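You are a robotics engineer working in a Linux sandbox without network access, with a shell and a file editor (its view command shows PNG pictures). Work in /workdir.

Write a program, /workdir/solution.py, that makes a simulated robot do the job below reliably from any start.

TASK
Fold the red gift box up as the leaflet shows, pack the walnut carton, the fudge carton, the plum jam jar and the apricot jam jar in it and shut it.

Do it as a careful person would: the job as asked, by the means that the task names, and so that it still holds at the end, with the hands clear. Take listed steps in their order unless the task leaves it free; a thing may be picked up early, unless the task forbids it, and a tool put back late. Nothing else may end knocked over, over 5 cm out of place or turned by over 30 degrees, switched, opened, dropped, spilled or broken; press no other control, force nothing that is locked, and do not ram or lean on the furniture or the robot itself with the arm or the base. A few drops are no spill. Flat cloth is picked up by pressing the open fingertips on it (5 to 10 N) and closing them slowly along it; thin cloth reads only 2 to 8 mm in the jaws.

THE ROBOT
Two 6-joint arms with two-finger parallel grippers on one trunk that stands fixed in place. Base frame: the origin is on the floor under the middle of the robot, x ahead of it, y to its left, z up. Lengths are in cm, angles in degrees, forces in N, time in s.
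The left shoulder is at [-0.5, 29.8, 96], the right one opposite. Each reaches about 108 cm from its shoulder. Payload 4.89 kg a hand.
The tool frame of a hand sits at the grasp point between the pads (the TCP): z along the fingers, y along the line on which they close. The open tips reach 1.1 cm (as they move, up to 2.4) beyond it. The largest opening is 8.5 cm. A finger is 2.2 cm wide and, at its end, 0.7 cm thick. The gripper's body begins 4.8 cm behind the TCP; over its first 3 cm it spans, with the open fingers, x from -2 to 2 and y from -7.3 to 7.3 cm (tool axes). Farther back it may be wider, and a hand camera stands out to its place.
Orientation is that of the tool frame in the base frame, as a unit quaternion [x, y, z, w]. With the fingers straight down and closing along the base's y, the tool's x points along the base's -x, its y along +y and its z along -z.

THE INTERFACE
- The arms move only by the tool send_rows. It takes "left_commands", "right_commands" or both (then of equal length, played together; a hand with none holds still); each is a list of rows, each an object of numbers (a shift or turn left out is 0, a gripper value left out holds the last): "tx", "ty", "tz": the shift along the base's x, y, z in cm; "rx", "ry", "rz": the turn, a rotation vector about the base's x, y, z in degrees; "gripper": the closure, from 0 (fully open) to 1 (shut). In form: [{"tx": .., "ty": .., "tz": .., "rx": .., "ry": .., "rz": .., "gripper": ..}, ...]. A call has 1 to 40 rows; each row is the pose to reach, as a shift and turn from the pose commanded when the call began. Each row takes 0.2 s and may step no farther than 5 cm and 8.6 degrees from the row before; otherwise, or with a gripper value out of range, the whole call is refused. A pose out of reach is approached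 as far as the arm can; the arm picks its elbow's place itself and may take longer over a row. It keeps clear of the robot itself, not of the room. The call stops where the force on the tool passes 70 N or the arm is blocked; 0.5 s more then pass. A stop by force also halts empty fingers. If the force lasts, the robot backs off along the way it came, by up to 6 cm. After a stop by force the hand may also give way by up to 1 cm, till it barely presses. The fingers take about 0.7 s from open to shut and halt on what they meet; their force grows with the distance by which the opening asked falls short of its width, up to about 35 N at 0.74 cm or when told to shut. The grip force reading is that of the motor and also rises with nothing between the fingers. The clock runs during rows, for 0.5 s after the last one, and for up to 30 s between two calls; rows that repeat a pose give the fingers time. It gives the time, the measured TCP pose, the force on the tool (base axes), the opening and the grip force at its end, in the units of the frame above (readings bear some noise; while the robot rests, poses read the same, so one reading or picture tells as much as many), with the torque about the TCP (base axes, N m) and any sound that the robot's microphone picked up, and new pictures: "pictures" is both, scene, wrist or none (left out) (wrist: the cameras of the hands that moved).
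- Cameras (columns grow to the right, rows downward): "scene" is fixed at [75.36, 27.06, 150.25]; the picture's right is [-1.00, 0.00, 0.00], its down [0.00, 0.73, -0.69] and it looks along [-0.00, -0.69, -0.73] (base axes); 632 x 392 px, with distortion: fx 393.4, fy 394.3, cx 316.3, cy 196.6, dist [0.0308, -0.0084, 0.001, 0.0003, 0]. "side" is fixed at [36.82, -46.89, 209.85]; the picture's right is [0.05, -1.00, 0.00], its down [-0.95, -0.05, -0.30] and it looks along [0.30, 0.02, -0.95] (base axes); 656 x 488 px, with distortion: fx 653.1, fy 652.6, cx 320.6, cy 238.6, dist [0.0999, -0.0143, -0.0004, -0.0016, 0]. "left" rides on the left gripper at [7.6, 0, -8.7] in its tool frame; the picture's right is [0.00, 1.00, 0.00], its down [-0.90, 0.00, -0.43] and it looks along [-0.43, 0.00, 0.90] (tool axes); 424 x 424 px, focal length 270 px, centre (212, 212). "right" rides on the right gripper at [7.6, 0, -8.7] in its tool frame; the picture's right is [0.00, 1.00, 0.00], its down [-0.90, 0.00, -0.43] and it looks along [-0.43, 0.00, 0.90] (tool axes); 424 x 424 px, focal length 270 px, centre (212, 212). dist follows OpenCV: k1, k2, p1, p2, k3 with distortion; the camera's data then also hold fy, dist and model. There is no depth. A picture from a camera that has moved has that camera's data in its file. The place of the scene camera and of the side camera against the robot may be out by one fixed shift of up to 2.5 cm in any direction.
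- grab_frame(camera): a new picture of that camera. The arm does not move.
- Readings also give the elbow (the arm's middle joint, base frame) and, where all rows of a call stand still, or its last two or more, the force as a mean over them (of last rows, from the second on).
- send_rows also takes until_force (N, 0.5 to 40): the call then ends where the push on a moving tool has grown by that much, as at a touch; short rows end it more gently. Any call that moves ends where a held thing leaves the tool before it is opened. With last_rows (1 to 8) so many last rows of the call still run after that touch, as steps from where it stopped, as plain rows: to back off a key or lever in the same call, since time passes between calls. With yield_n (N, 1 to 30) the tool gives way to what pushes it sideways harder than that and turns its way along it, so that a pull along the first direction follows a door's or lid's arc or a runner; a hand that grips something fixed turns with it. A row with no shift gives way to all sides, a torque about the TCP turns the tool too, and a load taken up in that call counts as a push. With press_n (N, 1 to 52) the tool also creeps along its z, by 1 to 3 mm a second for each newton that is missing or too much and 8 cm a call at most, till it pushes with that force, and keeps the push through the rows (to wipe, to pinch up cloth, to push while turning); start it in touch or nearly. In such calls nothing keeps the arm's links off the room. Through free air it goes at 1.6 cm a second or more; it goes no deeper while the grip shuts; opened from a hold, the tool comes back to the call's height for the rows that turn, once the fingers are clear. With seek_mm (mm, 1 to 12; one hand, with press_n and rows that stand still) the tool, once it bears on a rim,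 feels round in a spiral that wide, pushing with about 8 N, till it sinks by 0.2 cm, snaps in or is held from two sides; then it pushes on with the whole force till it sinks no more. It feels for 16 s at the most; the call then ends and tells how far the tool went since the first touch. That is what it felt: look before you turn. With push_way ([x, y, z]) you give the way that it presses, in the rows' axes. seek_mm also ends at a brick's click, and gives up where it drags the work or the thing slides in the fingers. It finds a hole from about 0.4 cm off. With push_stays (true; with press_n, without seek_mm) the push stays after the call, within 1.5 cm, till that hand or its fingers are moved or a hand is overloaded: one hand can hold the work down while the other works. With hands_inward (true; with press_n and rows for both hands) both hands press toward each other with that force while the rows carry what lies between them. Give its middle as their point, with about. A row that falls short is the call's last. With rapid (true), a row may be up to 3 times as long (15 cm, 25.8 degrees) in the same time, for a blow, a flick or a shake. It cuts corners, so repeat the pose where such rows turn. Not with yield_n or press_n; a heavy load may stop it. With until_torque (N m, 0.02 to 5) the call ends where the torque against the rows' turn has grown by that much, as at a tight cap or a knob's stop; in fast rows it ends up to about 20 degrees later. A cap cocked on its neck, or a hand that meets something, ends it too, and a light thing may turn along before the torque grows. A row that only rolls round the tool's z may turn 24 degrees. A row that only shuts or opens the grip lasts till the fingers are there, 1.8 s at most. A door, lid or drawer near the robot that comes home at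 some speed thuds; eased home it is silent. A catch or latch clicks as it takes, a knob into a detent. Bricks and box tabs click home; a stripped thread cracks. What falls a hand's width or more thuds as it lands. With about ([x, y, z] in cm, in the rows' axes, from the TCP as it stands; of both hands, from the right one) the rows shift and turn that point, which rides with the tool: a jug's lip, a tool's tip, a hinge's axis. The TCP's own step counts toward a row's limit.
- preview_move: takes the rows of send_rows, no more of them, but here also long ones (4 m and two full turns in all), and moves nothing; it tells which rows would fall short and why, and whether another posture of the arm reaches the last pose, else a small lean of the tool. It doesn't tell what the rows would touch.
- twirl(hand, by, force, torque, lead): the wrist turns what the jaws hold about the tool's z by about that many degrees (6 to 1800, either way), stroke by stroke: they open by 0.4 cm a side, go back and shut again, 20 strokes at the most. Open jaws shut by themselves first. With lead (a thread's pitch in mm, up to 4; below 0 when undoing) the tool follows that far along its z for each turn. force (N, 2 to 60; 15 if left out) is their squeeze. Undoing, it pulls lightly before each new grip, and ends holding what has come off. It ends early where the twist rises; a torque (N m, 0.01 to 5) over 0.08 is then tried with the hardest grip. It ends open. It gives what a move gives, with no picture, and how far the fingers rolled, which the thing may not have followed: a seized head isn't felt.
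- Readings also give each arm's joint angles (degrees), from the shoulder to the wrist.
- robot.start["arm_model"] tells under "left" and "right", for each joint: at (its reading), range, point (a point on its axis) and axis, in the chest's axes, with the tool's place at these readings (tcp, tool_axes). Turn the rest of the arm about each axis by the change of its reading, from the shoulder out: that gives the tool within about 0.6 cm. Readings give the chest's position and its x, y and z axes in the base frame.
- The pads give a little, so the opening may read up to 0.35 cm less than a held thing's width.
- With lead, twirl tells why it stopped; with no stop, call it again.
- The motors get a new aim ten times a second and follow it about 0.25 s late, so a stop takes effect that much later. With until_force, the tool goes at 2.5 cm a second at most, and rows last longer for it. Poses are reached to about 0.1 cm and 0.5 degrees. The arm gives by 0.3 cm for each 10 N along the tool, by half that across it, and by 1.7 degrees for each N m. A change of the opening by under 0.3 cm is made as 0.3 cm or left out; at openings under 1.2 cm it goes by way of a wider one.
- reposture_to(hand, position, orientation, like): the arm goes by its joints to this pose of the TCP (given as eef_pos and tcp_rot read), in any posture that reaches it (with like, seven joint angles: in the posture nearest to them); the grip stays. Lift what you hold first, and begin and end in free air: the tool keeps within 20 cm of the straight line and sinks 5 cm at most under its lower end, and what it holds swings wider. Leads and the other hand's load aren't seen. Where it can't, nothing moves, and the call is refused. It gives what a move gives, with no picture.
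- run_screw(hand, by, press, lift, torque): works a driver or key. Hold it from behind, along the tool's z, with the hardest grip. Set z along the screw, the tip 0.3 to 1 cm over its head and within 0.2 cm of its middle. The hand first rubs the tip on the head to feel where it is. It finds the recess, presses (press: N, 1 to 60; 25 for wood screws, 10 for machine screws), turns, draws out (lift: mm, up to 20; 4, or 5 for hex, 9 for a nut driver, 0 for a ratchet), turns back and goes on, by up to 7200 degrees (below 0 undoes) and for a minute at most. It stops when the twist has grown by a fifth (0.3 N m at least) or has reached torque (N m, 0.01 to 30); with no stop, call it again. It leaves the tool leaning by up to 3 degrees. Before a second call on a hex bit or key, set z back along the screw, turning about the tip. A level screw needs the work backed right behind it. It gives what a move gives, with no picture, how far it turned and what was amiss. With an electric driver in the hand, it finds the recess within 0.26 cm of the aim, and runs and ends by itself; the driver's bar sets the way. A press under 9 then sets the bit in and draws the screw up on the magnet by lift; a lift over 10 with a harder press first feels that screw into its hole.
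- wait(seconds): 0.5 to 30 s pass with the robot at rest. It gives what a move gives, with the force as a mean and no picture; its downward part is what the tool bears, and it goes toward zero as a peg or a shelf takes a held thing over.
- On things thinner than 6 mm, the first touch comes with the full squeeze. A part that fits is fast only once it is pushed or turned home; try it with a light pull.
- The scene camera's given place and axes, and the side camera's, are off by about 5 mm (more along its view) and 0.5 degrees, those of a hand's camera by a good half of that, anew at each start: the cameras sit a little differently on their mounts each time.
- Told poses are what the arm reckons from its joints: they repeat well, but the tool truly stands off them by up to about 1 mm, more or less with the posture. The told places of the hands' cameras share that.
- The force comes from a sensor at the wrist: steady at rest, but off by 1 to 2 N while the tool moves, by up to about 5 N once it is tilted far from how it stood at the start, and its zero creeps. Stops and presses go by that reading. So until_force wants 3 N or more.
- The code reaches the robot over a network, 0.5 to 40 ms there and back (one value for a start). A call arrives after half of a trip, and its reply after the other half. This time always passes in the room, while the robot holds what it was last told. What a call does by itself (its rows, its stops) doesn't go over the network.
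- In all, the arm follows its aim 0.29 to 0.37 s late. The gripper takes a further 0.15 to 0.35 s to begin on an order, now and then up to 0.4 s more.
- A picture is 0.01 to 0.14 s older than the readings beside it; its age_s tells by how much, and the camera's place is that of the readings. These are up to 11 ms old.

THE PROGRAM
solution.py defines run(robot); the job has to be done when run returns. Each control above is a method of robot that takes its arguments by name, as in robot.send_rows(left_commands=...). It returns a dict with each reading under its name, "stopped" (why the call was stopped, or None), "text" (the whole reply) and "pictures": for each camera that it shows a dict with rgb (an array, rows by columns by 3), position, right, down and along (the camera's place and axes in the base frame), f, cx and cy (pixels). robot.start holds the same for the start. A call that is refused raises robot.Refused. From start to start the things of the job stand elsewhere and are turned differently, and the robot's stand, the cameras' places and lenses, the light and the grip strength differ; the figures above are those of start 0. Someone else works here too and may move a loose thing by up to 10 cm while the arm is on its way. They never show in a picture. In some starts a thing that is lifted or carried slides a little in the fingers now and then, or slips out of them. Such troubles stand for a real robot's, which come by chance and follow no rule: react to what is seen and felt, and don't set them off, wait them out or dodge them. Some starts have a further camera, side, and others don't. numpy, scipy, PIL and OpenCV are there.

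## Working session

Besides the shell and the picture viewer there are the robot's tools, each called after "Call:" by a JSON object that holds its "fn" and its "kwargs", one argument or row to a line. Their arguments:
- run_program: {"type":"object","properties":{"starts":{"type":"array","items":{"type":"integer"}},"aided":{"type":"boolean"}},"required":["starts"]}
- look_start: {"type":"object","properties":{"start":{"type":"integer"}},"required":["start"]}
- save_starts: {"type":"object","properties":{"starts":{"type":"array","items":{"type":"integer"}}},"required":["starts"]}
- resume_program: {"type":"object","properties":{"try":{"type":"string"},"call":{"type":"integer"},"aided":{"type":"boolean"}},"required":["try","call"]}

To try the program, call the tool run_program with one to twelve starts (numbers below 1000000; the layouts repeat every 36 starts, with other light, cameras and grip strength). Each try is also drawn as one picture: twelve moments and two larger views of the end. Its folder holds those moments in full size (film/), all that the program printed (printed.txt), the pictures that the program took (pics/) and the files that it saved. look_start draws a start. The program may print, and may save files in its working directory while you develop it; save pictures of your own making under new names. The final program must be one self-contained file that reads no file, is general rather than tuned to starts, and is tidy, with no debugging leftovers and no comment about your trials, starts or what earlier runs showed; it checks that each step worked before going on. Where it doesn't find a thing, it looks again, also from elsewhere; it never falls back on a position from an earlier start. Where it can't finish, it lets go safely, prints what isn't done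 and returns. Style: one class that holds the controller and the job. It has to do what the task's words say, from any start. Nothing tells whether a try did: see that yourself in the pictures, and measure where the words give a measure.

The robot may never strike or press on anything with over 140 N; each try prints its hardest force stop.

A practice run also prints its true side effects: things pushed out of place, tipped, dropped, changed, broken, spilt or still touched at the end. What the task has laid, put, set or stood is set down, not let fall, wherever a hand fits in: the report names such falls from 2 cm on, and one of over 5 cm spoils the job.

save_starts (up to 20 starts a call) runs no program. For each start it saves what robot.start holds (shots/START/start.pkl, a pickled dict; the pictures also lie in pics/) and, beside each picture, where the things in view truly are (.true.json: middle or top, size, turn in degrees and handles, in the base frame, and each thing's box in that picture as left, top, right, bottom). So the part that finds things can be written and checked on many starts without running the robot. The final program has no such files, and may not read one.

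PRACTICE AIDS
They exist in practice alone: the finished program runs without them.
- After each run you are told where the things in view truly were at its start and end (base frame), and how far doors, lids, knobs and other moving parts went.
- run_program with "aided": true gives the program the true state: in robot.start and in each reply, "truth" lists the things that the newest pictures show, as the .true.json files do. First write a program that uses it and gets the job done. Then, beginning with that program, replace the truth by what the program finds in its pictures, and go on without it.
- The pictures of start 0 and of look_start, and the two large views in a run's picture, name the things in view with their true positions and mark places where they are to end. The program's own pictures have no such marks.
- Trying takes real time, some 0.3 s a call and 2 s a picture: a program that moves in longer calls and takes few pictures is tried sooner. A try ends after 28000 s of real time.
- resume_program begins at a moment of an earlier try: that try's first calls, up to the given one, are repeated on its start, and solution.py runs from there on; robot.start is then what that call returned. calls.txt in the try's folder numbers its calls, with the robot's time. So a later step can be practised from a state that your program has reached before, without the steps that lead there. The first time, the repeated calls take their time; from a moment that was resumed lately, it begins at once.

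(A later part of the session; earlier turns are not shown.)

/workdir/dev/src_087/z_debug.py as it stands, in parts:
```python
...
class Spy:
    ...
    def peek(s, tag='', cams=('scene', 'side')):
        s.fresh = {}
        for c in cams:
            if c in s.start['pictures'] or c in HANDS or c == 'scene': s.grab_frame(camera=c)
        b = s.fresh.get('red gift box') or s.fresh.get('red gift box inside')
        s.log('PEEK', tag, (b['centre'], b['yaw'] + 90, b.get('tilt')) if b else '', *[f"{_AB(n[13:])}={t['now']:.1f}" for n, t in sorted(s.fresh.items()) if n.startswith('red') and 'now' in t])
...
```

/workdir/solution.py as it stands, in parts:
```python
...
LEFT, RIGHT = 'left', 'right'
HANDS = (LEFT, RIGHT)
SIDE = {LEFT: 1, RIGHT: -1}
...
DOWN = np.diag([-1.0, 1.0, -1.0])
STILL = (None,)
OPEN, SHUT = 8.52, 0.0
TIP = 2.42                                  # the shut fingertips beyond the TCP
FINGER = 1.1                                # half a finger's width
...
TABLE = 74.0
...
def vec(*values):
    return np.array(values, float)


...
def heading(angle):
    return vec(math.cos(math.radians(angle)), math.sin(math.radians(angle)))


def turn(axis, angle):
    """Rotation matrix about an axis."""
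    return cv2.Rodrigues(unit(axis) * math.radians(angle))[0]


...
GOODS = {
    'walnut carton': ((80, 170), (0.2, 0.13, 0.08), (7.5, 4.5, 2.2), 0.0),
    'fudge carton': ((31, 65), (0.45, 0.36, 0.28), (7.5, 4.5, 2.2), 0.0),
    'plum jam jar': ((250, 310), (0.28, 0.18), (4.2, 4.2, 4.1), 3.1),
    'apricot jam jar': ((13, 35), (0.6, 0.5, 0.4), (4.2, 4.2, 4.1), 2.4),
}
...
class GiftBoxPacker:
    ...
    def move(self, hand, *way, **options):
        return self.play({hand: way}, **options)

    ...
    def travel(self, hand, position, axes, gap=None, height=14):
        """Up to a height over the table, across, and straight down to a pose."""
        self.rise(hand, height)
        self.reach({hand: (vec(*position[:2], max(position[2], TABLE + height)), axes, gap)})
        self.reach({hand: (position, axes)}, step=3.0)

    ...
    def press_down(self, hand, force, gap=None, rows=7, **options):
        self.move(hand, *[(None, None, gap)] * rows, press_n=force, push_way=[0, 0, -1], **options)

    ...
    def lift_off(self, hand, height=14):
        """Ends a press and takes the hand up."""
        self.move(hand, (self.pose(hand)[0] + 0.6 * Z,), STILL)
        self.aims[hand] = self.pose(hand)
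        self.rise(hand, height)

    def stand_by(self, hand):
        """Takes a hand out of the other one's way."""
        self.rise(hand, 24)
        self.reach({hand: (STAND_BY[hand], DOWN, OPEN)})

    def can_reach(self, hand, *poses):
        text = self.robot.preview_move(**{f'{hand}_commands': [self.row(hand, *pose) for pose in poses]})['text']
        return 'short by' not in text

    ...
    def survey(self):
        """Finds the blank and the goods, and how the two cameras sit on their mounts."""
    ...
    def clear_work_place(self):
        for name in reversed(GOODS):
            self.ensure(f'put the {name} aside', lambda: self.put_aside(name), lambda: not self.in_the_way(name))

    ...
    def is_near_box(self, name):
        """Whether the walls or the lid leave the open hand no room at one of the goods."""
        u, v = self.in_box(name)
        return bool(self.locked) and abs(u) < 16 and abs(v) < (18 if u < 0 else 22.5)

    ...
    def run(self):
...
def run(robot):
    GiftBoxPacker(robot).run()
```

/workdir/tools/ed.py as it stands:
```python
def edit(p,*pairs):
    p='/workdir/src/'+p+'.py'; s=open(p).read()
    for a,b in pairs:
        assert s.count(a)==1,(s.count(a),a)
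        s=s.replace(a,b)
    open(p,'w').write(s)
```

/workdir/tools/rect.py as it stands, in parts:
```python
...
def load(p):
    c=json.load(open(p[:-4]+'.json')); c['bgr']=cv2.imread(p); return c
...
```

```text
truly, at the start (base frame, cm): red gift box middle [73.9, -27.1, 74.1], turned -86.0 degrees; walnut carton middle [95.7, -5.0, 75.1], turned -100.0 degrees; red gift box inside top [74.3, -27.1, 74.3], turned -86.0 degrees; fudge carton middle [90.4, -54.8, 75.1], turned -83.0 degrees; plum jam jar middle [87.0, 1.2, 76.0], turned -74.0 degrees; apricot jam jar middle [84.7, -65.2, 76.0], turned -66.0 degrees; red gift box right front ear middle [65.4, -39.9, 74.1], turned to -0.0 degrees (shut 90.0, open 0.0); red gift box front wall middle [64.5, -27.7, 74.1], turned to 0.0 degrees (shut 90.0, open 0.0); jar lid middle [72.5, 12.0, 75.3], turned 0.0 degrees; red gift box left inner wall middle [72.6, -6.8, 74.1], turned to 0.0 degrees (shut 90.0, open 0.0); red gift box right outer wall middle [74.8, -40.2, 74.1], turned to 0.0 degrees (shut 90.0, open 0.0); red gift box left front ear middle [63.8, -15.5, 74.1], turned to -0.0 degrees (shut 90.0, open 0.0); red gift box right wall top middle [75.0, -43.8, 74.1], turned to 0.0 degrees (shut 90.0, open 0.0); red gift box right inner wall middle [75.2, -47.4, 74.1], turned to 0.0 degrees (shut 90.0, open 0.0); red gift box left wall top middle [72.8, -10.3, 74.1], turned to 0.0 degrees (shut 90.0, open 0.0); red gift box left outer wall middle [73.1, -14.0, 74.1], turned to 0.0 degrees (shut 90.0, open 0.0)
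truly, at the end (base frame, cm): red gift box middle [73.2, -21.9, 74.1], turned -90.0 degrees; walnut carton middle [73.1, -16.7, 75.4], turned -89.0 degrees; red gift box inside top [73.6, -21.9, 74.3], turned -90.0 degrees; fudge carton middle [73.5, -27.2, 75.4], turned -91.0 degrees; plum jam jar middle [76.5, -22.0, 76.3], turned -101.0 degrees; apricot jam jar middle [70.7, -22.0, 76.3], turned -76.0 degrees; sauerkraut jar middle [77.5, 27.0, 80.2], turned -90.0 degrees; jar lid middle [72.5, 12.0, 75.3], turned 0.0 degrees; red gift box right wall top middle [73.1, -31.5, 80.7], turned to 90.9 degrees (shut 90.0, open 0.0); red gift box right front ear middle [69.7, -31.4, 77.4], turned to 89.5 degrees (shut 90.0, open 0.0); red gift box right outer wall middle [73.1, -31.8, 77.5], turned to 89.6 degrees (shut 90.0, open 0.0); red gift box right lid wing middle [73.2, -30.7, 78.1], turned to 89.1 degrees (shut 90.0, open 0.0); red gift box right inner wall middle [73.1, -31.1, 77.5], turned to 88.5 degrees (shut 90.0, open 0.0); red gift box right back ear middle [76.5, -31.5, 77.3], turned to 89.6 degrees (shut 90.0, open 0.0); airlock float middle [83.5, 15.5, 75.7], turned 0.0 degrees; red gift box lid middle [73.2, -21.9, 80.5], turned to 91.0 degrees (shut 90.0, open 0.0)
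truly, parts that move: red gift box right front ear turns from 90 (shut) to 0 (open) degrees: -0 at the start, -0 to 112.3 on the way, 89.5 at the end; red gift box front wall turns from 90 (shut) to 0 (open) degrees: 0 at the start, 0 to 105.3 on the way, 89.2 at the end; red gift box left inner wall turns from 90 (shut) to 0 (open) degrees: 0 at the start, 0 to 109.8 on the way, 89 at the end; red gift box right outer wall turns from 90 (shut) to 0 (open) degrees: 0 at the start, -0.1 to 103.9 on the way, 89.6 at the end; red gift box left front ear turns from 90 (shut) to 0 (open) degrees: -0 at the start, -0 to 108.9 on the way, 89.5 at the end; red gift box right wall top turns from 90 (shut) to 0 (open) degrees: 0 at the start, -0.1 to 99.3 on the way, 90.9 at the end; red gift box right inner wall turns from 90 (shut) to 0 (open) degrees: 0 at the start, 0 to 110.4 on the way, 88.5 at the end; red gift box left wall top turns from 90 (shut) to 0 (open) degrees: 0 at the start, -0.1 to 99.3 on the way, 91.4 at the end
The gift box is folded, packed and shut.

start 261: the program ran to its end; ended at 987 s after 549 calls; force stops 1, the hardest at 70 N; side effects: none; picture: runs/088_start261/film.png
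truly, at the start (base frame, cm): red gift box middle [77.2, -29.9, 74.1], turned -93.0 degrees; walnut carton middle [95.5, -11.0, 75.1], turned -116.0 degrees; red gift box inside top [77.6, -29.9, 74.3], turned -93.0 degrees; fudge carton middle [88.2, -58.6, 75.1], turned -120.0 degrees; plum jam jar middle [71.5, -2.5, 76.0], turned -71.0 degrees; apricot jam jar middle [74.4, -60.5, 76.0], turned -114.0 degrees; jar lid middle [72.5, 12.0, 75.3], turned 0.0 degrees; red gift box right front ear middle [67.1, -41.5, 74.1], turned to -0.0 degrees (shut 90.0, open 0.0); airlock cap middle [83.5, 8.5, 74.8], turned 0.0 degrees; airlock float middle [83.5, 15.5, 75.7], turned 0.0 degrees; red gift box left inner wall middle [78.4, -9.5, 74.1], turned to 0.0 degrees (shut 90.0, open 0.0); sauerkraut jar middle [77.5, 27.0, 80.2], turned -90.0 degrees; red gift box right inner wall middle [75.9, -50.2, 74.1], turned to 0.0 degrees (shut 90.0, open 0.0); red gift box right wall top middle [76.2, -46.6, 74.1], turned to 0.0 degrees (shut 90.0, open 0.0); red gift box left front ear middle [68.6, -17.1, 74.1], turned to -0.0 degrees (shut 90.0, open 0.0); red gift box left wall top middle [78.2, -13.1, 74.1], turned to 0.0 degrees (shut 90.0, open 0.0)
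truly, at the end (base frame, cm): red gift box middle [73.2, -22.9, 74.1], turned -90.0 degrees; walnut carton middle [73.3, -17.6, 75.4], turned -89.0 degrees; red gift box inside top [73.6, -22.9, 74.3], turned -90.0 degrees; fudge carton middle [73.6, -28.1, 75.4], turned -90.0 degrees; plum jam jar middle [76.5, -22.7, 76.3], turned -99.0 degrees; apricot jam jar middle [70.9, -22.9, 76.3], turned -114.0 degrees; red gift box right wall top middle [73.3, -32.4, 80.7], turned to 90.9 degrees (shut 90.0, open 0.0); jar lid middle [72.5, 12.0, 75.3], turned 0.0 degrees; red gift box right front ear middle [69.8, -32.4, 77.4], turned to 89.5 degrees (shut 90.0, open 0.0); red gift box right outer wall middle [73.3, -32.7, 77.5], turned to 89.6 degrees (shut 90.0, open 0.0); red gift box right lid wing middle [73.3, -31.6, 78.1], turned to 89.1 degrees (shut 90.0, open 0.0); red gift box right inner wall middle [73.3, -32.0, 77.5], turned to 88.5 degrees (shut 90.0, open 0.0); red gift box right back ear middle [76.6, -32.3, 77.3], turned to 89.6 degrees (shut 90.0, open 0.0); airlock float middle [83.5, 15.5, 75.7], turned 0.0 degrees; red gift box lid middle [73.2, -22.9, 80.5], turned to 91.1 degrees (shut 90.0, open 0.0); red gift box front wall middle [67.0, -22.9, 77.4], turned to 89.3 degrees (shut 90.0, open 0.0)
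truly, parts that move: red gift box right front ear turns from 90 (shut) to 0 (open) degrees: -0 at the start, -0 to 109.6 on the way, 89.5 at the end; red gift box left inner wall turns from 90 (shut) to 0 (open) degrees: 0 at the start, 0 to 107.9 on the way, 86.2 at the end; red gift box right inner wall turns from 90 (shut) to 0 (open) degrees: 0 at the start, 0 to 108.1 on the way, 88.5 at the end; red gift box right wall top turns from 90 (shut) to 0 (open) degrees: 0 at the start, -0.1 to 99.5 on the way, 90.9 at the end; red gift box left front ear turns from 90 (shut) to 0 (open) degrees: -0 at the start, -0 to 107.7 on the way, 89.5 at the end; red gift box left wall top turns from 90 (shut) to 0 (open) degrees: 0 at the start, -0.2 to 99.2 on the way, 93.8 at the end; red gift box left outer wall turns from 90 (shut) to 0 (open) degrees: 0 at the start, -0.1 to 100.9 on the way, 89.6 at the end; red gift box left back ear turns from 90 (shut) to 0 (open) degrees: 0 at the start, 0 to 107.6 on the way, 89.6 at the end
The gift box is folded, packed and shut.

start 262: the program ran to its end; ended at 976 s after 532 calls; force stops 0; side effects: none; picture: runs/088_start262/film.png
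truly, at the start (base frame, cm): red gift box middle [73.5, -31.0, 74.1], turned -88.0 degrees; walnut carton middle [84.5, -5.6, 75.1], turned -110.0 degrees; red gift box inside top [73.9, -31.0, 74.3], turned -88.0 degrees; fudge carton middle [91.9, -50.9, 75.1], turned -64.0 degrees; plum jam jar middle [72.4, 0.7, 76.0], turned -109.0 degrees; apricot jam jar middle [88.5, -60.4, 76.0], turned -90.0 degrees; red gift box left front ear middle [63.9, -19.0, 74.1], turned to -0.0 degrees (shut 90.0, open 0.0); red gift box left inner wall middle [73.0, -10.7, 74.1], turned to 0.0 degrees (shut 90.0, open 0.0); red gift box left wall top middle [73.1, -14.2, 74.1], turned to 0.0 degrees (shut 90.0, open 0.0); red gift box right front ear middle [64.6, -43.5, 74.1], turned to -0.0 degrees (shut 90.0, open 0.0); jar lid middle [72.5, 12.0, 75.3], turned 0.0 degrees; red gift box left outer wall middle [73.2, -17.9, 74.1], turned to 0.0 degrees (shut 90.0, open 0.0); red gift box front wall middle [64.1, -31.3, 74.1], turned to 0.0 degrees (shut 90.0, open 0.0); red gift box right wall top middle [74.0, -47.8, 74.1], turned to 0.0 degrees (shut 90.0, open 0.0); red gift box right outer wall middle [73.9, -44.2, 74.1], turned to 0.0 degrees (shut 90.0, open 0.0); red gift box right inner wall middle [74.1, -51.4, 74.1], turned to 0.0 degrees (shut 90.0, open 0.0)
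truly, at the end (base frame, cm): red gift box middle [73.3, -22.0, 74.1], turned -90.0 degrees; walnut carton middle [73.3, -16.9, 75.4], turned -90.0 degrees; red gift box inside top [73.7, -22.0, 74.3], turned -90.0 degrees; fudge carton middle [73.9, -27.2, 75.4], turned -88.0 degrees; plum jam jar middle [76.8, -22.0, 76.3], turned -143.0 degrees; apricot jam jar middle [71.0, -22.0, 76.3], turned -86.0 degrees; sauerkraut jar middle [77.5, 27.0, 80.2], turned -90.0 degrees; jar lid middle [72.5, 12.0, 75.3], turned 0.0 degrees; red gift box right wall top middle [73.3, -31.5, 80.7], turned to 90.4 degrees (shut 90.0, open 0.0); red gift box right outer wall middle [73.3, -31.9, 77.5], turned to 89.6 degrees (shut 90.0, open 0.0); red gift box right lid wing middle [73.4, -30.8, 78.1], turned to 89.1 degrees (shut 90.0, open 0.0); red gift box right inner wall middle [73.3, -31.2, 77.5], turned to 88.9 degrees (shut 90.0, open 0.0); red gift box right back ear middle [76.6, -31.5, 77.3], turned to 89.6 degrees (shut 90.0, open 0.0); airlock float middle [83.5, 15.5, 75.7], turned 0.0 degrees; red gift box lid middle [73.4, -22.0, 80.5], turned to 91.1 degrees (shut 90.0, open 0.0); red gift box front wall middle [67.1, -22.0, 77.4], turned to 89.2 degrees (shut 90.0, open 0.0)
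truly, parts that move: red gift box left front ear turns from 90 (shut) to 0 (open) degrees: -0 at the start, -0 to 107.5 on the way, 89.5 at the end; red gift box left inner wall turns from 90 (shut) to 0 (open) degrees: 0 at the start, 0 to 110.2 on the way, 88.3 at the end; red gift box left wall top turns from 90 (shut) to 0 (open) degrees: 0 at the start, 0 to 99.2 on the way, 92.1 at the end; red gift box right front ear turns from 90 (shut) to 0 (open) degrees: -0 at the start, -0 to 109.3 on the way, 89.5 at the end; red gift box left outer wall turns from 90 (shut) to 0 (open) degrees: 0 at the start, -0.1 to 100.7 on the way, 89.6 at the end; red gift box front wall turns from 90 (shut) to 0 (open) degrees: 0 at the start, 0 to 104.9 on the way, 89.2 at the end; red gift box right wall top turns from 90 (shut) to 0 (open) degrees: 0 at the start, -0.1 to 99.2 on the way, 90.4 at the end; red gift box right outer wall turns from 90 (shut) to 0 (open) degrees: 0 at the start, -0.1 to 101.6 on the way, 89.6 at the end
The gift box is folded, packed and shut.

start 263: the program ran to its end; ended at 958 s after 537 calls; force stops 0; side effects: none; picture: runs/088_start263/film.png
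truly, at the start (base frame, cm): red gift box middle [78.7, -35.4, 74.1], turned -86.0 degrees; walnut carton middle [95.6, -14.6, 75.1], turned -79.0 degrees; red gift box inside top [79.1, -35.4, 74.3], turned -86.0 degrees; fudge carton middle [90.5, -54.0, 75.1], turned -90.0 degrees; plum jam jar middle [67.0, -0.5, 76.0], turned -64.0 degrees; apricot jam jar middle [77.9, -63.1, 76.0], turned -88.0 degrees; jar lid middle [72.5, 12.0, 75.3], turned 0.0 degrees; red gift box left inner wall middle [77.4, -15.1, 74.1], turned to 0.0 degrees (shut 90.0, open 0.0); red gift box left front ear middle [68.6, -23.8, 74.1], turned to -0.0 degrees (shut 90.0, open 0.0); red gift box right front ear middle [70.2, -48.3, 74.1], turned to -0.0 degrees (shut 90.0, open 0.0); red gift box left wall top middle [77.6, -18.7, 74.1], turned to 0.0 degrees (shut 90.0, open 0.0); airlock cap middle [83.5, 8.5, 74.8], turned 0.0 degrees; red gift box front wall middle [69.3, -36.1, 74.1], turned to 0.0 degrees (shut 90.0, open 0.0); airlock float middle [83.5, 15.5, 75.7], turned 0.0 degrees; red gift box left outer wall middle [77.8, -22.3, 74.1], turned to 0.0 degrees (shut 90.0, open 0.0); sauerkraut jar middle [77.5, 27.0, 80.2], turned -90.0 degrees
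truly, at the end (base frame, cm): red gift box middle [73.3, -22.0, 74.1], turned -90.0 degrees; walnut carton middle [73.1, -16.9, 75.4], turned -89.0 degrees; red gift box inside top [73.7, -22.0, 74.3], turned -90.0 degrees; fudge carton middle [73.4, -27.4, 75.4], turned -91.0 degrees; plum jam jar middle [76.4, -22.1, 76.3], turned -101.0 degrees; apricot jam jar middle [70.8, -22.1, 76.3], turned -88.0 degrees; sauerkraut jar middle [77.5, 27.0, 80.2], turned -90.0 degrees; jar lid middle [72.5, 12.0, 75.3], turned 0.0 degrees; red gift box right wall top middle [73.3, -31.6, 80.7], turned to 91.2 degrees (shut 90.0, open 0.0); red gift box right front ear middle [69.9, -31.6, 77.4], turned to 89.5 degrees (shut 90.0, open 0.0); red gift box right outer wall middle [73.3, -31.9, 77.5], turned to 89.6 degrees (shut 90.0, open 0.0); red gift box right lid wing middle [73.4, -30.8, 78.1], turned to 89.1 degrees (shut 90.0, open 0.0); red gift box right inner wall middle [73.3, -31.2, 77.5], turned to 88.2 degrees (shut 90.0, open 0.0); red gift box right back ear middle [76.7, -31.5, 77.3], turned to 89.6 degrees (shut 90.0, open 0.0); airlock float middle [83.5, 15.5, 75.7], turned 0.0 degrees; red gift box lid middle [73.4, -22.0, 80.5], turned to 91.2 degrees (shut 90.0, open 0.0)
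truly, parts that move: red gift box left inner wall turns from 90 (shut) to 0 (open) degrees: 0 at the start, 0 to 106.7 on the way, 88.7 at the end; red gift box left front ear turns from 90 (shut) to 0 (open) degrees: -0 at the start, -0 to 111.1 on the way, 89.5 at the end; red gift box right front ear turns from 90 (shut) to 0 (open) degrees: -0 at the start, -0 to 106.8 on the way, 89.5 at the end; red gift box left wall top turns from 90 (shut) to 0 (open) degrees: 0 at the start, -0.2 to 99.4 on the way, 91.7 at the end; red gift box front wall turns from 90 (shut) to 0 (open) degrees: 0 at the start, 0 to 105.9 on the way, 89.3 at the end; red gift box left outer wall turns from 90 (shut) to 0 (open) degrees: 0 at the start, 0 to 103.1 on the way, 89.6 at the end; red gift box right wall top turns from 90 (shut) to 0 (open) degrees: 0 at the start, -0.1 to 99.5 on the way, 91.2 at the end; red gift box right inner wall turns from 90 (shut) to 0 (open) degrees: 0 at the start, 0 to 111 on the way, 88.2 at the end
The gift box is folded, packed and shut.

start 264: the program ran to its end; ended at 968 s after 531 calls; force stops 0; side effects: none; picture: runs/088_start264/film.png
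truly, at the start (base frame, cm): red gift box middle [77.8, -29.9, 74.1], turned -87.0 degrees; walnut carton middle [92.4, -9.2, 75.1], turned -109.0 degrees; red gift box inside top [78.2, -29.9, 74.3], turned -87.0 degrees; fudge carton middle [90.5, -55.7, 75.1], turned -110.0 degrees; plum jam jar middle [67.4, -1.8, 76.0], turned -74.0 degrees; apricot jam jar middle [67.8, -59.0, 76.0], turned -52.0 degrees; red gift box right front ear middle [69.1, -42.6, 74.1], turned to -0.0 degrees (shut 90.0, open 0.0); red gift box front wall middle [68.4, -30.4, 74.1], turned to 0.0 degrees (shut 90.0, open 0.0); jar lid middle [72.5, 12.0, 75.3], turned 0.0 degrees; red gift box left front ear middle [67.8, -18.2, 74.1], turned to -0.0 degrees (shut 90.0, open 0.0); red gift box left inner wall middle [76.7, -9.6, 74.1], turned to 0.0 degrees (shut 90.0, open 0.0); red gift box left wall top middle [76.9, -13.1, 74.1], turned to 0.0 degrees (shut 90.0, open 0.0); red gift box right outer wall middle [78.5, -43.0, 74.1], turned to 0.0 degrees (shut 90.0, open 0.0); red gift box right wall top middle [78.6, -46.7, 74.1], turned to 0.0 degrees (shut 90.0, open 0.0); red gift box left outer wall middle [77.1, -16.8, 74.1], turned to 0.0 degrees (shut 90.0, open 0.0); red gift box right inner wall middle [78.8, -50.2, 74.1], turned to 0.0 degrees (shut 90.0, open 0.0)
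truly, at the end (base frame, cm): red gift box middle [73.3, -21.9, 74.1], turned -91.0 degrees; walnut carton middle [73.6, -16.7, 75.4], turned -90.0 degrees; red gift box inside top [73.7, -21.9, 74.3], turned -91.0 degrees; fudge carton middle [74.1, -27.2, 75.4], turned -90.0 degrees; plum jam jar middle [76.7, -22.0, 76.3], turned -105.0 degrees; apricot jam jar middle [71.5, -21.9, 76.3], turned -53.0 degrees; jar lid middle [72.5, 12.0, 75.3], turned 0.0 degrees; red gift box right wall top middle [73.1, -31.4, 80.7], turned to 90.7 degrees (shut 90.0, open 0.0); red gift box right front ear middle [69.7, -31.4, 77.4], turned to 89.5 degrees (shut 90.0, open 0.0); red gift box right outer wall middle [73.1, -31.7, 77.5], turned to 89.6 degrees (shut 90.0, open 0.0); red gift box right lid wing middle [73.2, -30.6, 78.1], turned to 89.1 degrees (shut 90.0, open 0.0); red gift box right inner wall middle [73.2, -31.0, 77.5], turned to 88.7 degrees (shut 90.0, open 0.0); red gift box right back ear middle [76.5, -31.4, 77.3], turned to 89.6 degrees (shut 90.0, open 0.0); airlock float middle [83.5, 15.5, 75.7], turned 0.0 degrees; red gift box lid middle [73.3, -21.9, 80.5], turned to 91.1 degrees (shut 90.0, open 0.0); red gift box front wall middle [67.1, -21.8, 77.4], turned to 89.3 degrees (shut 90.0, open 0.0)
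truly, parts that move: red gift box right front ear turns from 90 (shut) to 0 (open) degrees: -0 at the start, -0 to 112.3 on the way, 89.5 at the end; red gift box front wall turns from 90 (shut) to 0 (open) degrees: 0 at the start, 0 to 105.4 on the way, 89.3 at the end; red gift box left front ear turns from 90 (shut) to 0 (open) degrees: -0 at the start, -0 to 107.1 on the way, 89.5 at the end; red gift box left inner wall turns from 90 (shut) to 0 (open) degrees: 0 at the start, 0 to 100.3 on the way, 85.7 at the end; red gift box left wall top turns from 90 (shut) to 0 (open) degrees: 0 at the start, -0.2 to 99.2 on the way, 94.7 at the end; red gift box right outer wall turns from 90 (shut) to 0 (open) degrees: 0 at the start, -0.1 to 103.7 on the way, 89.6 at the end; red gift box right wall top turns from 90 (shut) to 0 (open) degrees: 0 at the start, -0.1 to 99 on the way, 90.7 at the end; red gift box left outer wall turns from 90 (shut) to 0 (open) degrees: 0 at the start, -0.1 to 100.6 on the way, 89.6 at the end
The gift box is folded, packed and shut.

start 265: the program ran to its end; ended at 1058 s after 561 calls; force stops 1, the hardest at 70 N; side effects: none; picture: runs/088_start265/film.png
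truly, at the start (base frame, cm): red gift box middle [77.2, -33.4, 74.1], turned -81.0 degrees; walnut carton middle [87.8, -9.3, 75.1], turned -62.0 degrees; red gift box inside top [77.6, -33.3, 74.3], turned -81.0 degrees; fudge carton middle [91.8, -51.3, 75.1], turned -84.0 degrees; plum jam jar middle [84.2, 0.7, 76.0], turned -67.0 degrees; apricot jam jar middle [65.9, -61.3, 76.0], turned -62.0 degrees; jar lid middle [72.5, 12.0, 75.3], turned 0.0 degrees; airlock cap middle [83.5, 8.5, 74.8], turned 0.0 degrees; sauerkraut jar middle [77.5, 27.0, 80.2], turned -90.0 degrees; airlock float middle [83.5, 15.5, 75.7], turned 0.0 degrees; red gift box left inner wall middle [74.1, -13.2, 74.1], turned to 0.0 degrees (shut 90.0, open 0.0); red gift box left wall top middle [74.7, -16.8, 74.1], turned to 0.0 degrees (shut 90.0, open 0.0); red gift box left outer wall middle [75.2, -20.4, 74.1], turned to 0.0 degrees (shut 90.0, open 0.0); red gift box left front ear middle [66.1, -22.7, 74.1], turned to -0.0 degrees (shut 90.0, open 0.0); red gift box left back ear middle [84.6, -19.9, 74.1], turned to 0.0 degrees (shut 90.0, open 0.0); red gift box right front ear middle [69.8, -46.9, 74.1], turned to -0.0 degrees (shut 90.0, open 0.0)
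truly, at the end (base frame, cm): red gift box middle [73.2, -21.9, 74.1], turned -91.0 degrees; walnut carton middle [73.2, -16.8, 75.4], turned -90.0 degrees; red gift box inside top [73.6, -22.0, 74.3], turned -91.0 degrees; fudge carton middle [73.6, -27.2, 75.4], turned -91.0 degrees; plum jam jar middle [76.5, -22.0, 76.3], turned -95.0 degrees; apricot jam jar middle [70.8, -22.0, 76.3], turned -63.0 degrees; sauerkraut jar middle [77.5, 27.0, 80.2], turned -90.0 degrees; jar lid middle [72.5, 12.0, 75.3], turned 0.0 degrees; red gift box right wall top middle [73.1, -31.5, 80.7], turned to 91.0 degrees (shut 90.0, open 0.0); red gift box right front ear middle [69.6, -31.4, 77.4], turned to 89.5 degrees (shut 90.0, open 0.0); red gift box right outer wall middle [73.1, -31.8, 77.5], turned to 89.6 degrees (shut 90.0, open 0.0); red gift box right lid wing middle [73.1, -30.7, 78.1], turned to 89.1 degrees (shut 90.0, open 0.0); red gift box right inner wall middle [73.1, -31.1, 77.5], turned to 88.4 degrees (shut 90.0, open 0.0); red gift box right back ear middle [76.4, -31.5, 77.3], turned to 89.6 degrees (shut 90.0, open 0.0); airlock float middle [83.5, 15.5, 75.7], turned 0.0 degrees; red gift box lid middle [73.2, -21.9, 80.5], turned to 91.1 degrees (shut 90.0, open 0.0)
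truly, parts that move: red gift box left inner wall turns from 90 (shut) to 0 (open) degrees: 0 at the start, 0 to 101 on the way, 85.5 at the end; red gift box left wall top turns from 90 (shut) to 0 (open) degrees: 0 at the start, -0.3 to 99.4 on the way, 94.8 at the end; red gift box left outer wall turns from 90 (shut) to 0 (open) degrees: 0 at the start, -0.1 to 108.6 on the way, 89.6 at the end; red gift box left front ear turns from 90 (shut) to 0 (open) degrees: -0 at the start, -0 to 125.5 on the way, 89.5 at the end; red gift box left back ear turns from 90 (shut) to 0 (open) degrees: 0 at the start, 0 to 115 on the way, 89.6 at the end; red gift box right front ear turns from 90 (shut) to 0 (open) degrees: -0 at the start, -0 to 123.6 on the way, 89.5 at the end; red gift box right wall top turns from 90 (shut) to 0 (open) degrees: 0 at the start, 0 to 94.7 on the way, 91 at the end; red gift box right inner wall turns from 90 (shut) to 0 (open) degrees: 0 at the start, 0 to 114.5 on the way, 88.4 at the end
The gift box is folded, packed and shut.
```

```bash
cd /workdir
sed -n 1,200p runs/088_start255/calls.txt | awk '{printf "%s:%s ", $1, substr($4,1,4)}' | cut -c1-1500; echo
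python3 - <<'E'
import pickle,glob
f=sorted(glob.glob('/workdir/shots/*/start.pkl'))[0]
s=pickle.load(open(f,'rb'))
m=s['arm_model']['right']
print(m)
E
cat > dev/x7.py <<'E'
for hand in HANDS:
    g.stand_by(hand)
for hand,bearing in ((RIGHT,12),(LEFT,-16)):
  for flip in (0,180):
    for lean in (20,41,50,55,65,75):
        out=[]
        for h in (2.2,9):
            lo,hi=85,135
            for _ in range(7):
                mid=(lo+hi)/2
                axes=turn(Z,bearing)@turn(Y,-lean)@DOWN@turn(Z,flip*0.995)
                tips=vec(*(vec(-0.5,29.8*SIDE[hand])+mid*heading(bearing)),TABLE+h)
                if g.can_reach(hand,(tips-TIP*axes[:,2],axes)): lo=mid
                else: hi=mid
            out.append(round(lo,1))
        print(hand,flip,lean,out)
E
python3 tools/build.py; python3 - <<'E'
src=open('/workdir/solution.py').read()
src+="\nRESUME=%r\n"%dict(call=0,state=__import__('pickle').dumps({}),code=open('/workdir/dev/x7.py').read())
open('/workdir/solution.py','w').write(src)
E
```

```text
1:send 2:send 3:grab 4:send 5:send 6:grab 7:send 8:grab 9:send 10:grab 11:send 12:grab 13:send 14:grab 15:prev 16:send 17:send 18:grab 19:send 20:send 21:send 22:send 23:send 24:send 25:send 26:send 27:prev 28:send 29:send 30:send 31:grab 32:send 33:send 34:send 35:send 36:send 37:send 38:send 39:send 40:prev 41:prev 42:send 43:send 44:send 45:send 46:send 47:grab 48:send 49:send 50:send 51:send 52:prev 53:prev 54:send 55:send 56:send 57:grab 58:prev 59:prev 60:prev 61:prev 62:send 63:send 64:send 65:send 66:send 67:send 68:send 69:send 70:grab 71:grab 72:send 73:prev 74:prev 75:prev 76:prev 77:send 78:send 79:send 80:send 81:send 82:send 83:send 84:grab 85:grab 86:send 87:prev 88:prev 89:prev 90:prev 91:send 92:send 93:send 94:send 95:send 96:send 97:send 98:grab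 99:grab 100:send 101:prev 102:prev 103:prev 104:prev 105:send 106:send 107:send 108:send 109:send 110:send 111:send 112:send 113:send 114:grab 115:grab 116:send 117:send 118:send 119:send 120:send 121:send 122:send 

{'at': [-27.67, 0.65, 0.0, 102.15, 102.87, 89.98, -27.59], 'range': [[-170.0, 170.0], [-95.0, 112.0], [0.0, 0.0], [2.0, 164.0], [-66.0, 273.0], [-170.0, 170.0], [-175.0, 175.0]], 'point': [[6.0, -42.0, 0.0], [12.41, -29.78, 0.0], [12.41, -29.78, 0.0], [6.75, -41.61, 42.5], [40.61, -59.35, 33.81], [46.51, -48.11, 33.81], [55.37, -52.75, 23.82]], 'axis': [[0.0, 0.0, 1.0], [0.4643, 0.8857, 0.0], [0.0, 0.0, 0.0], [0.4643, 0.8857, 0.0], [-0.4643, -0.8857, 0.0], [-0.8857, 0.4643, -0.0011], [0.0012, -0.0002, -1.0]], 'slides': [False, False, False, False, False, False, False], 'tcp': [55.39, -52.75, 9.62], 'tool_axes': [[-1.0, 0.0014, -0.0012], [0.0014, 1.0, -0.0002], [0.0012, -0.0002, -1.0]]}
unused: set()
```

Call:
{"fn": "resume_program", "kwargs": {
  "try": "088_start255",
  "call": 122,
  "aided": true
}}

```text
start 255: the program ran to its end; ended at 151 s after 338 calls; force stops 0; side effects: none; picture: runs/089_start255/film.png
truly, at the start (base frame, cm): red gift box middle [80.0, -30.9, 74.1], turned -91.0 degrees; walnut carton middle [101.9, -11.8, 75.1], turned -87.0 degrees; red gift box inside top [80.4, -30.9, 74.3], turned -91.0 degrees; fudge carton middle [91.0, -53.1, 75.1], turned -90.0 degrees; plum jam jar middle [70.9, -0.2, 76.0], turned -69.0 degrees; apricot jam jar middle [73.4, -59.3, 76.0], turned -103.0 degrees; red gift box right front ear middle [70.6, -43.0, 74.1], turned to -0.0 degrees (shut 90.0, open 0.0); red gift box right wall top middle [79.8, -47.7, 74.1], turned to 0.0 degrees (shut 90.0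, open 0.0); red gift box right outer wall middle [79.9, -44.0, 74.1], turned to 0.0 degrees (shut 90.0, open 0.0); red gift box right inner wall middle [79.8, -51.2, 74.1], turned to 0.0 degrees (shut 90.0, open 0.0); red gift box front wall middle [70.6, -30.8, 74.1], turned to 0.0 degrees (shut 90.0, open 0.0); jar lid middle [72.5, 12.0, 75.3], turned 0.0 degrees; red gift box right back ear middle [89.2, -43.2, 74.1], turned to 0.0 degrees (shut 90.0, open 0.0); red gift box left front ear middle [70.8, -18.5, 74.1], turned to -0.0 degrees (shut 90.0, open 0.0); red gift box back wall middle [89.5, -31.0, 74.1], turned to -0.0 degrees (shut 90.0, open 0.0); red gift box left inner wall middle [80.2, -10.5, 74.1], turned to 0.0 degrees (shut 90.0, open 0.0)
truly, at the end (base frame, cm): red gift box middle [80.0, -30.9, 74.1], turned -91.0 degrees; walnut carton middle [109.0, -8.6, 75.1], turned -79.0 degrees; red gift box inside top [80.4, -30.9, 74.3], turned -91.0 degrees; fudge carton middle [91.0, -53.1, 75.1], turned -90.0 degrees; plum jam jar middle [73.9, -78.1, 76.0], turned -99.0 degrees; apricot jam jar middle [64.9, -78.0, 76.0], turned -103.0 degrees; sauerkraut jar middle [77.5, 27.0, 80.2], turned -90.0 degrees; red gift box right front ear middle [70.6, -43.0, 74.1], turned to -0.0 degrees (shut 90.0, open 0.0); jar lid middle [72.5, 12.0, 75.3], turned 0.0 degrees; stoneware weight middle [70.5, 41.0, 75.4], turned 0.0 degrees; red gift box right inner wall middle [79.8, -51.2, 74.1], turned to 0.0 degrees (shut 90.0, open 0.0); red gift box right wall top middle [79.8, -47.7, 74.1], turned to 0.0 degrees (shut 90.0, open 0.0); red gift box right outer wall middle [79.9, -44.0, 74.1], turned to 0.0 degrees (shut 90.0, open 0.0); red gift box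 front wall middle [70.6, -30.8, 74.1], turned to 0.0 degrees (shut 90.0, open 0.0); airlock body middle [81.5, 41.0, 77.7], turned 0.0 degrees; airlock float middle [83.5, 15.5, 75.7], turned 0.0 degrees
truly, parts that move: red gift box right front ear turns from 90 (shut) to 0 (open) degrees: -0 at the start, -0 to -0 on the way, -0 at the end; red gift box right wall top turns from 90 (shut) to 0 (open) degrees: 0 at the start, 0 to 0 on the way, 0 at the end; red gift box right outer wall turns from 90 (shut) to 0 (open) degrees: 0 at the start, 0 to 0 on the way, 0 at the end; red gift box right inner wall turns from 90 (shut) to 0 (open) degrees: 0 at the start, 0 to 0 on the way, 0 at the end; red gift box front wall turns from 90 (shut) to 0 (open) degrees: 0 at the start, 0 to 0 on the way, 0 at the end; red gift box right back ear turns from 90 (shut) to 0 (open) degrees: 0 at the start, 0 to 0 on the way, 0 at the end; red gift box left front ear turns from 90 (shut) to 0 (open) degrees: -0 at the start, -0 to -0 on the way, -0 at the end; red gift box back wall turns from 90 (shut) to 0 (open) degrees: -0 at the start, -0 to -0 on the way, -0 at the end
right 0 20 [104.1, 103.8]
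right 0 41 [110.4, 110.8]
right 0 50 [111.6, 112.3]
right 0 55 [112.0, 112.7]
right 0 65 [112.0, 113.1]
right 0 75 [110.8, 112.3]
right 180 20 [85, 85]
right 180 41 [85, 85]
right 180 50 [85, 85]
right 180 55 [85, 85]
right 180 65 [85, 85]
right 180 75 [85, 85]
left 0 20 [103.4, 103.0]
left 0 41 [109.6, 109.6]
left 0 50 [110.8, 111.6]
left 0 55 [111.2, 112.0]
left 0 65 [111.2, 112.3]
left 0 75 [110.0, 111.6]
left 180 20 [85, 85]
left 180 41 [85, 85]
left 180 50 [85, 85]
left 180 55 [85, 85]
left 180 65 [85, 85]
left 180 75 [85, 85]
```

View /workdir/runs/088_start255/film.png

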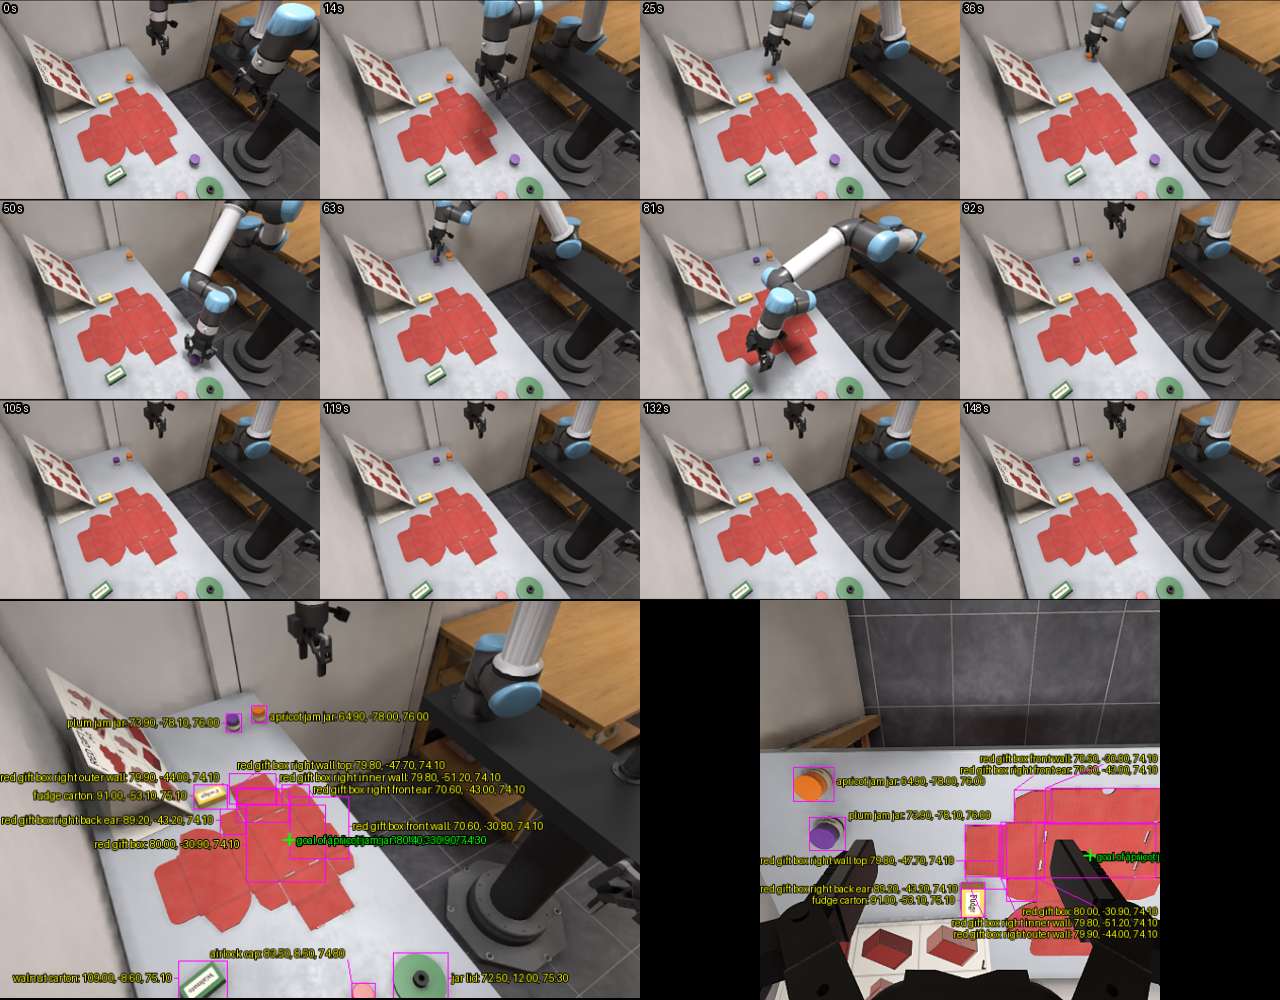

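```bash
cd /workdir; PYTHONPATH=tools python3 - <<'E'
from ed import edit
edit('d_job',
("""    def least_lean(self, name):
        \"\"\"How far the right hand has to lean to reach one of the goods.\"\"\"
        place = self.goods[name]
        if 'jar' in name:
            place[2] = math.degrees(math.atan2(place[1] + 42, place[0])) if place[1] > -42 else 0
""","""    def bearing(self, name):
        \"\"\"The direction in which the right arm stretches toward one of the goods.\"\"\"
        x, y, _ = self.goods[name]
        return math.degrees(math.atan2(max(y + 42, 0), x))

    def least_lean(self, name):
        \"\"\"How far the right hand has to lean to grip one of the goods; infinite if that is too far off.\"\"\"
        place = self.goods[name]
        if 'jar' in name:
            place[2] = self.bearing(name)
"""),
("""                return lean
        raise RuntimeError(f'the {name} is out of reach')
""","""                return lean
        return math.inf

    def draw_closer(self, name):
        \"\"\"Draws a carton that is too far off to be gripped toward the robot, under the shut fingertips.\"\"\"
        place, bearing = self.goods[name], self.bearing(name)
        top = vec(*place[:2] - 1.8 * heading(place[2]), TABLE + GOODS[name][2][2] + 0.4)
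        for lean in (41, 48, 55) if 'carton' in name else ():
            axes = turn(Z, bearing) @ turn(Y, -lean) @ DOWN
            position = top - axes @ vec(FINGER, 0, TIP)
            if self.can_reach(RIGHT, (position + 12 * Z, axes), (position - 0.6 * Z, axes)):
                break
        else:
            raise RuntimeError(f'the {name} is out of reach')
        stroke = vec(*-7 * heading(bearing), 0)
        self.travel(RIGHT, position, axes, SHUT)
        self.press_down(RIGHT, 5)
        self.move(RIGHT, (self.aims[RIGHT][0] + stroke,), STILL, step=0.5, press_n=5, push_way=[0, 0, -1])
        self.lift_off(RIGHT)
        self.goods[name] = place + stroke
"""),
("""        for _ in range(6):
            if self.is_near_box(name):
""","""        for _ in range(8):
            if self.is_near_box(name):
"""),
("""            lean, before = self.least_lean(name), self.goods[name].copy()
""","""            lean, before = self.least_lean(name), self.goods[name].copy()
            if lean == math.inf:
                self.draw_closer(name)
                continue
"""))
edit('z_debug',("'right_blank clear_work_place","'draw_closer right_blank clear_work_place"))
E
cat > tools/fresh.py <<'E'
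"""fresh.py FILE: debug build that runs FILE's code with an empty packer (for resumes of clean runs)"""
import sys,pickle,subprocess
subprocess.run(['python3','/workdir/tools/build.py'],check=True)
open('/workdir/solution.py','a').write("\nRESUME=%r\n"%dict(call=0,state=pickle.dumps({}),code=open(sys.argv[1]).read()))
E
cat > dev/x8.py <<'E'
g.survey()
g.clear_work_place()
r.peek('end')
E
python3 tools/fresh.py dev/x8.py
```

```text
unused: set()
```

Call:
{"fn": "resume_program", "kwargs": {
  "try": "088_start255",
  "call": 122,
  "aided": true
}}

```text
start 255: the program crashed; ended at 186 s after 32 calls; force stops 0; side effects: none; picture: runs/090_start255/film.png
truly, at the start (base frame, cm): red gift box middle [80.0, -30.9, 74.1], turned -91.0 degrees; walnut carton middle [101.9, -11.8, 75.1], turned -87.0 degrees; red gift box inside top [80.4, -30.9, 74.3], turned -91.0 degrees; fudge carton middle [91.0, -53.1, 75.1], turned -90.0 degrees; plum jam jar middle [70.9, -0.2, 76.0], turned -69.0 degrees; apricot jam jar middle [73.4, -59.3, 76.0], turned -103.0 degrees; red gift box right front ear middle [70.6, -43.0, 74.1], turned to -0.0 degrees (shut 90.0, open 0.0); red gift box right wall top middle [79.8, -47.7, 74.1], turned to 0.0 degrees (shut 90.0, open 0.0); red gift box right outer wall middle [79.9, -44.0, 74.1], turned to 0.0 degrees (shut 90.0, open 0.0); red gift box right inner wall middle [79.8, -51.2, 74.1], turned to 0.0 degrees (shut 90.0, open 0.0); red gift box front wall middle [70.6, -30.8, 74.1], turned to 0.0 degrees (shut 90.0, open 0.0); jar lid middle [72.5, 12.0, 75.3], turned 0.0 degrees; red gift box right back ear middle [89.2, -43.2, 74.1], turned to 0.0 degrees (shut 90.0, open 0.0); red gift box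 left front ear middle [70.8, -18.5, 74.1], turned to -0.0 degrees (shut 90.0, open 0.0); red gift box back wall middle [89.5, -31.0, 74.1], turned to -0.0 degrees (shut 90.0, open 0.0); red gift box left inner wall middle [80.2, -10.5, 74.1], turned to 0.0 degrees (shut 90.0, open 0.0)
truly, at the end (base frame, cm): red gift box middle [80.0, -30.9, 74.1], turned -91.0 degrees; walnut carton middle [109.0, -8.6, 75.1], turned -79.0 degrees; red gift box inside top [80.4, -30.9, 74.3], turned -91.0 degrees; fudge carton middle [91.0, -53.1, 75.1], turned -90.0 degrees; plum jam jar middle [73.9, -78.1, 76.0], turned -99.0 degrees; apricot jam jar middle [64.9, -78.0, 76.0], turned -103.0 degrees; red gift box left lid wing middle [98.9, -19.9, 74.1], turned to 0.0 degrees (shut 90.0, open 0.0); red gift box left back ear middle [89.4, -18.7, 74.1], turned to 0.0 degrees (shut 90.0, open 0.0); red gift box tuck flap middle [107.7, -31.1, 74.1], turned to -0.0 degrees (shut 90.0, open 0.0); red gift box lid middle [98.7, -31.1, 74.1], turned to -0.0 degrees (shut 90.0, open 0.0); red gift box left inner wall middle [80.2, -10.5, 74.1], turned to 0.0 degrees (shut 90.0, open 0.0); red gift box left wall top middle [80.1, -14.1, 74.1], turned to 0.0 degrees (shut 90.0, open 0.0); red gift box back wall middle [89.5, -31.0, 74.1], turned to -0.0 degrees (shut 90.0, open 0.0); red gift box left outer wall middle [80.1, -17.7, 74.1], turned to 0.0 degrees (shut 90.0, open 0.0); airlock cap middle [83.5, 8.5, 74.8], turned 0.0 degrees; jar lid middle [72.5, 12.0, 75.3], turned 0.0 degrees
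truly, parts that move: red gift box right front ear turns from 90 (shut) to 0 (open) degrees: -0 at the start, -0 to -0 on the way, -0 at the end; red gift box right wall top turns from 90 (shut) to 0 (open) degrees: 0 at the start, 0 to 0 on the way, 0 at the end; red gift box right outer wall turns from 90 (shut) to 0 (open) degrees: 0 at the start, 0 to 0 on the way, 0 at the end; red gift box right inner wall turns from 90 (shut) to 0 (open) degrees: 0 at the start, 0 to 0 on the way, 0 at the end; red gift box front wall turns from 90 (shut) to 0 (open) degrees: 0 at the start, 0 to 0 on the way, 0 at the end; red gift box right back ear turns from 90 (shut) to 0 (open) degrees: 0 at the start, 0 to 0 on the way, 0 at the end; red gift box left front ear turns from 90 (shut) to 0 (open) degrees: -0 at the start, -0 to -0 on the way, -0 at the end; red gift box back wall turns from 90 (shut) to 0 (open) degrees: -0 at the start, -0 to -0 on the way, -0 at the end
ile "solution.py", line 250, in travel
    self.reach({hand: (position, axes)}, step=3.0)
    ~~~~~~~~~~^^^^^^^^^^^^^^^^^^^^^^^^^^^^^^^^^^^^
  File "solution.py", line 237, in reach
    self.play({hand: [target, STILL] for hand, target in late.items()})
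    ~~~~~~~~~^^^^^^^^^^^^^^^^^^^^^^^^^^^^^^^^^^^^^^^^^^^^^^^^^^^^^^^^^^
  File "solution.py", line 202, in play
    raise RuntimeError('a pose was out of reach')
RuntimeError: a pose was out of reach

During handling of the above exception, another exception occurred:

Traceback (most recent call last):
  File "solution.py", line 1379, in run
    r.n = RESUME['call']; vars(g).update(pickle.loads(RESUME['state'])); g.box and g.box.setdefault('tip', 0); exec(RESUME['code'], {**globals(), 'g': g, 'r': r})
                                                                                                               ~~~~^^^^^^^^^^^^^^^^^^^^^^^^^^^^^^^^^^^^^^^^^^^^^^^
  File "<string>", line 2, in <module>
  File "solution.py", line 1351, in f
    o = inner(self, *a, **k)
  File "solution.py", line 748, in clear_work_place
    self.ensure(f'put the {name} aside', lambda: self.put_aside(name), lambda: not self.in_the_way(name))
    ~~~~~~~~~~~^^^^^^^^^^^^^^^^^^^^^^^^^^^^^^^^^^^^^^^^^^^^^^^^^^^^^^^^^^^^^^^^^^^^^^^^^^^^^^^^^^^^^^^^^^
  File "solution.py", line 617, in ensure
    self.inspect({name: self.box[name] for name in FLAPS if name not in self.locked})
    ~~~~~~~~~~~~^^^^^^^^^^^^^^^^^^^^^^^^^^^^^^^^^^^^^^^^^^^^^^^^^^^^^^^^^^^^^^^^^^^^^
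  File "solution.py", line 1351, in f
    o = inner(self, *a, **k)
  File "solution.py", line 533, in inspect
    views = self.look({hand: (middle + eye + offset * (1, SIDE[hand], 1), target + 0.15 * eye[1] * Y, 0)
  File "solution.py", line 343, in look
    self.rise(hand, 22)
    ~~~~~~~~~^^^^^^^^^^
  File "solution.py", line 244, in rise
    self.move(hand, (vec(*position[:2], TABLE + height),))
    ~~~~~~~~~^^^^^^^^^^^^^^^^^^^^^^^^^^^^^^^^^^^^^^^^^^^^^
  File "solution.py", line 218, in move
    return self.play({hand: way}, **options)
           ~~~~~~~~~^^^^^^^^^^^^^^^^^^^^^^^^
  File "solution.py", line 202, in play
    raise RuntimeError('a pose was out of reach')
RuntimeError: a pose was out of reach
```

```bash
cd /workdir; cut -c1-170 runs/090_start255/log.txt | awk '/SEE/{p=1} p' | head -60
```

```text
#14 168s SEE 0.86 [ 80.16 -30.83  -0.5 ] ([80.0, -30.9], -1.0) 
#14 168s mounts {'left': array([ 0.04,  0.  , -0.05,  0.01,  0.05,  0.06]), 'right': array([-0.17,  0.05,  0.03, -0.21, -0.26,  0.18])}
#14 168s > clear_work_place
#14 168s > put_aside walnut carton
#14 168s > pick walnut carton 14
#18 168s > draw_closer walnut carton
#20 173s   .  r[12] [106.73  -8.98  87.95] F[ 1.8  1.5 -1.3] g0.0 
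#21 174s   .  r[3] [106.74  -9.    87.95] F[ 1.9  1.7 -1. ] g0.0 
#22 175s   .  r[2] [106.81  -8.87  87.95] F[ 2.   1.6 -1.7] g0.0 
#23 177s   .  r[4] [106.72  -8.94  79.24] F[ 2.5  1.4 -2.2] g0.0 
#24 178s   .  r[3] [106.72  -8.94  79.24] F[ 2.3  1.4 -2.1] g0.0 
#25 179s   .  r[2] [106.72  -8.94  79.24] F[ 2.3  1.5 -2.1] g0.0  TEXT right hand out of reach, approached as far as the arm can: row 1 (row 1: joint 3 at its end (1 is a
#25 179s !! draw_closer a pose was out of reach
#25 179s > let_go
#26 180s   .  l[1] [ 55.    25.01 104.03] F[ 0.3 -0.8 -0.2] g8.52 
#27 181s   .  l[2] [ 54.99  25.02 104.59] F[ 0.2 -0.4 -0.7] g8.52 
#28 182s   .  l[2] [ 54.98  25.   104.04] F[ 0.4 -0.2  0.1] g8.52 
#29 183s   .  r[1] [106.71  -8.93  79.15] F[ 2.1  0.9 -1.5] g1.48 
#30 184s   .  r[2] [106.71  -8.93  79.68] F[ 2.2  1.2 -1.9] g1.48 
#31 185s   .  r[6] [106.56  -9.02  92.08] F[ 1.8  1.4 -2.1] g1.48  TEXT right hand out of reach, approached as far as the arm can: row 4 (row 4: joint 3 at its end (1 is 
#32 186s   .  r[1] [106.38  -9.06  94.02] F[ 1.8  1.4 -2.4] g1.48  TEXT right hand out of reach, approached as far as the arm can: row 1 (row 1: joint 3 at its end (1 is 
#32 186s !! inspect a pose was out of reach
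```

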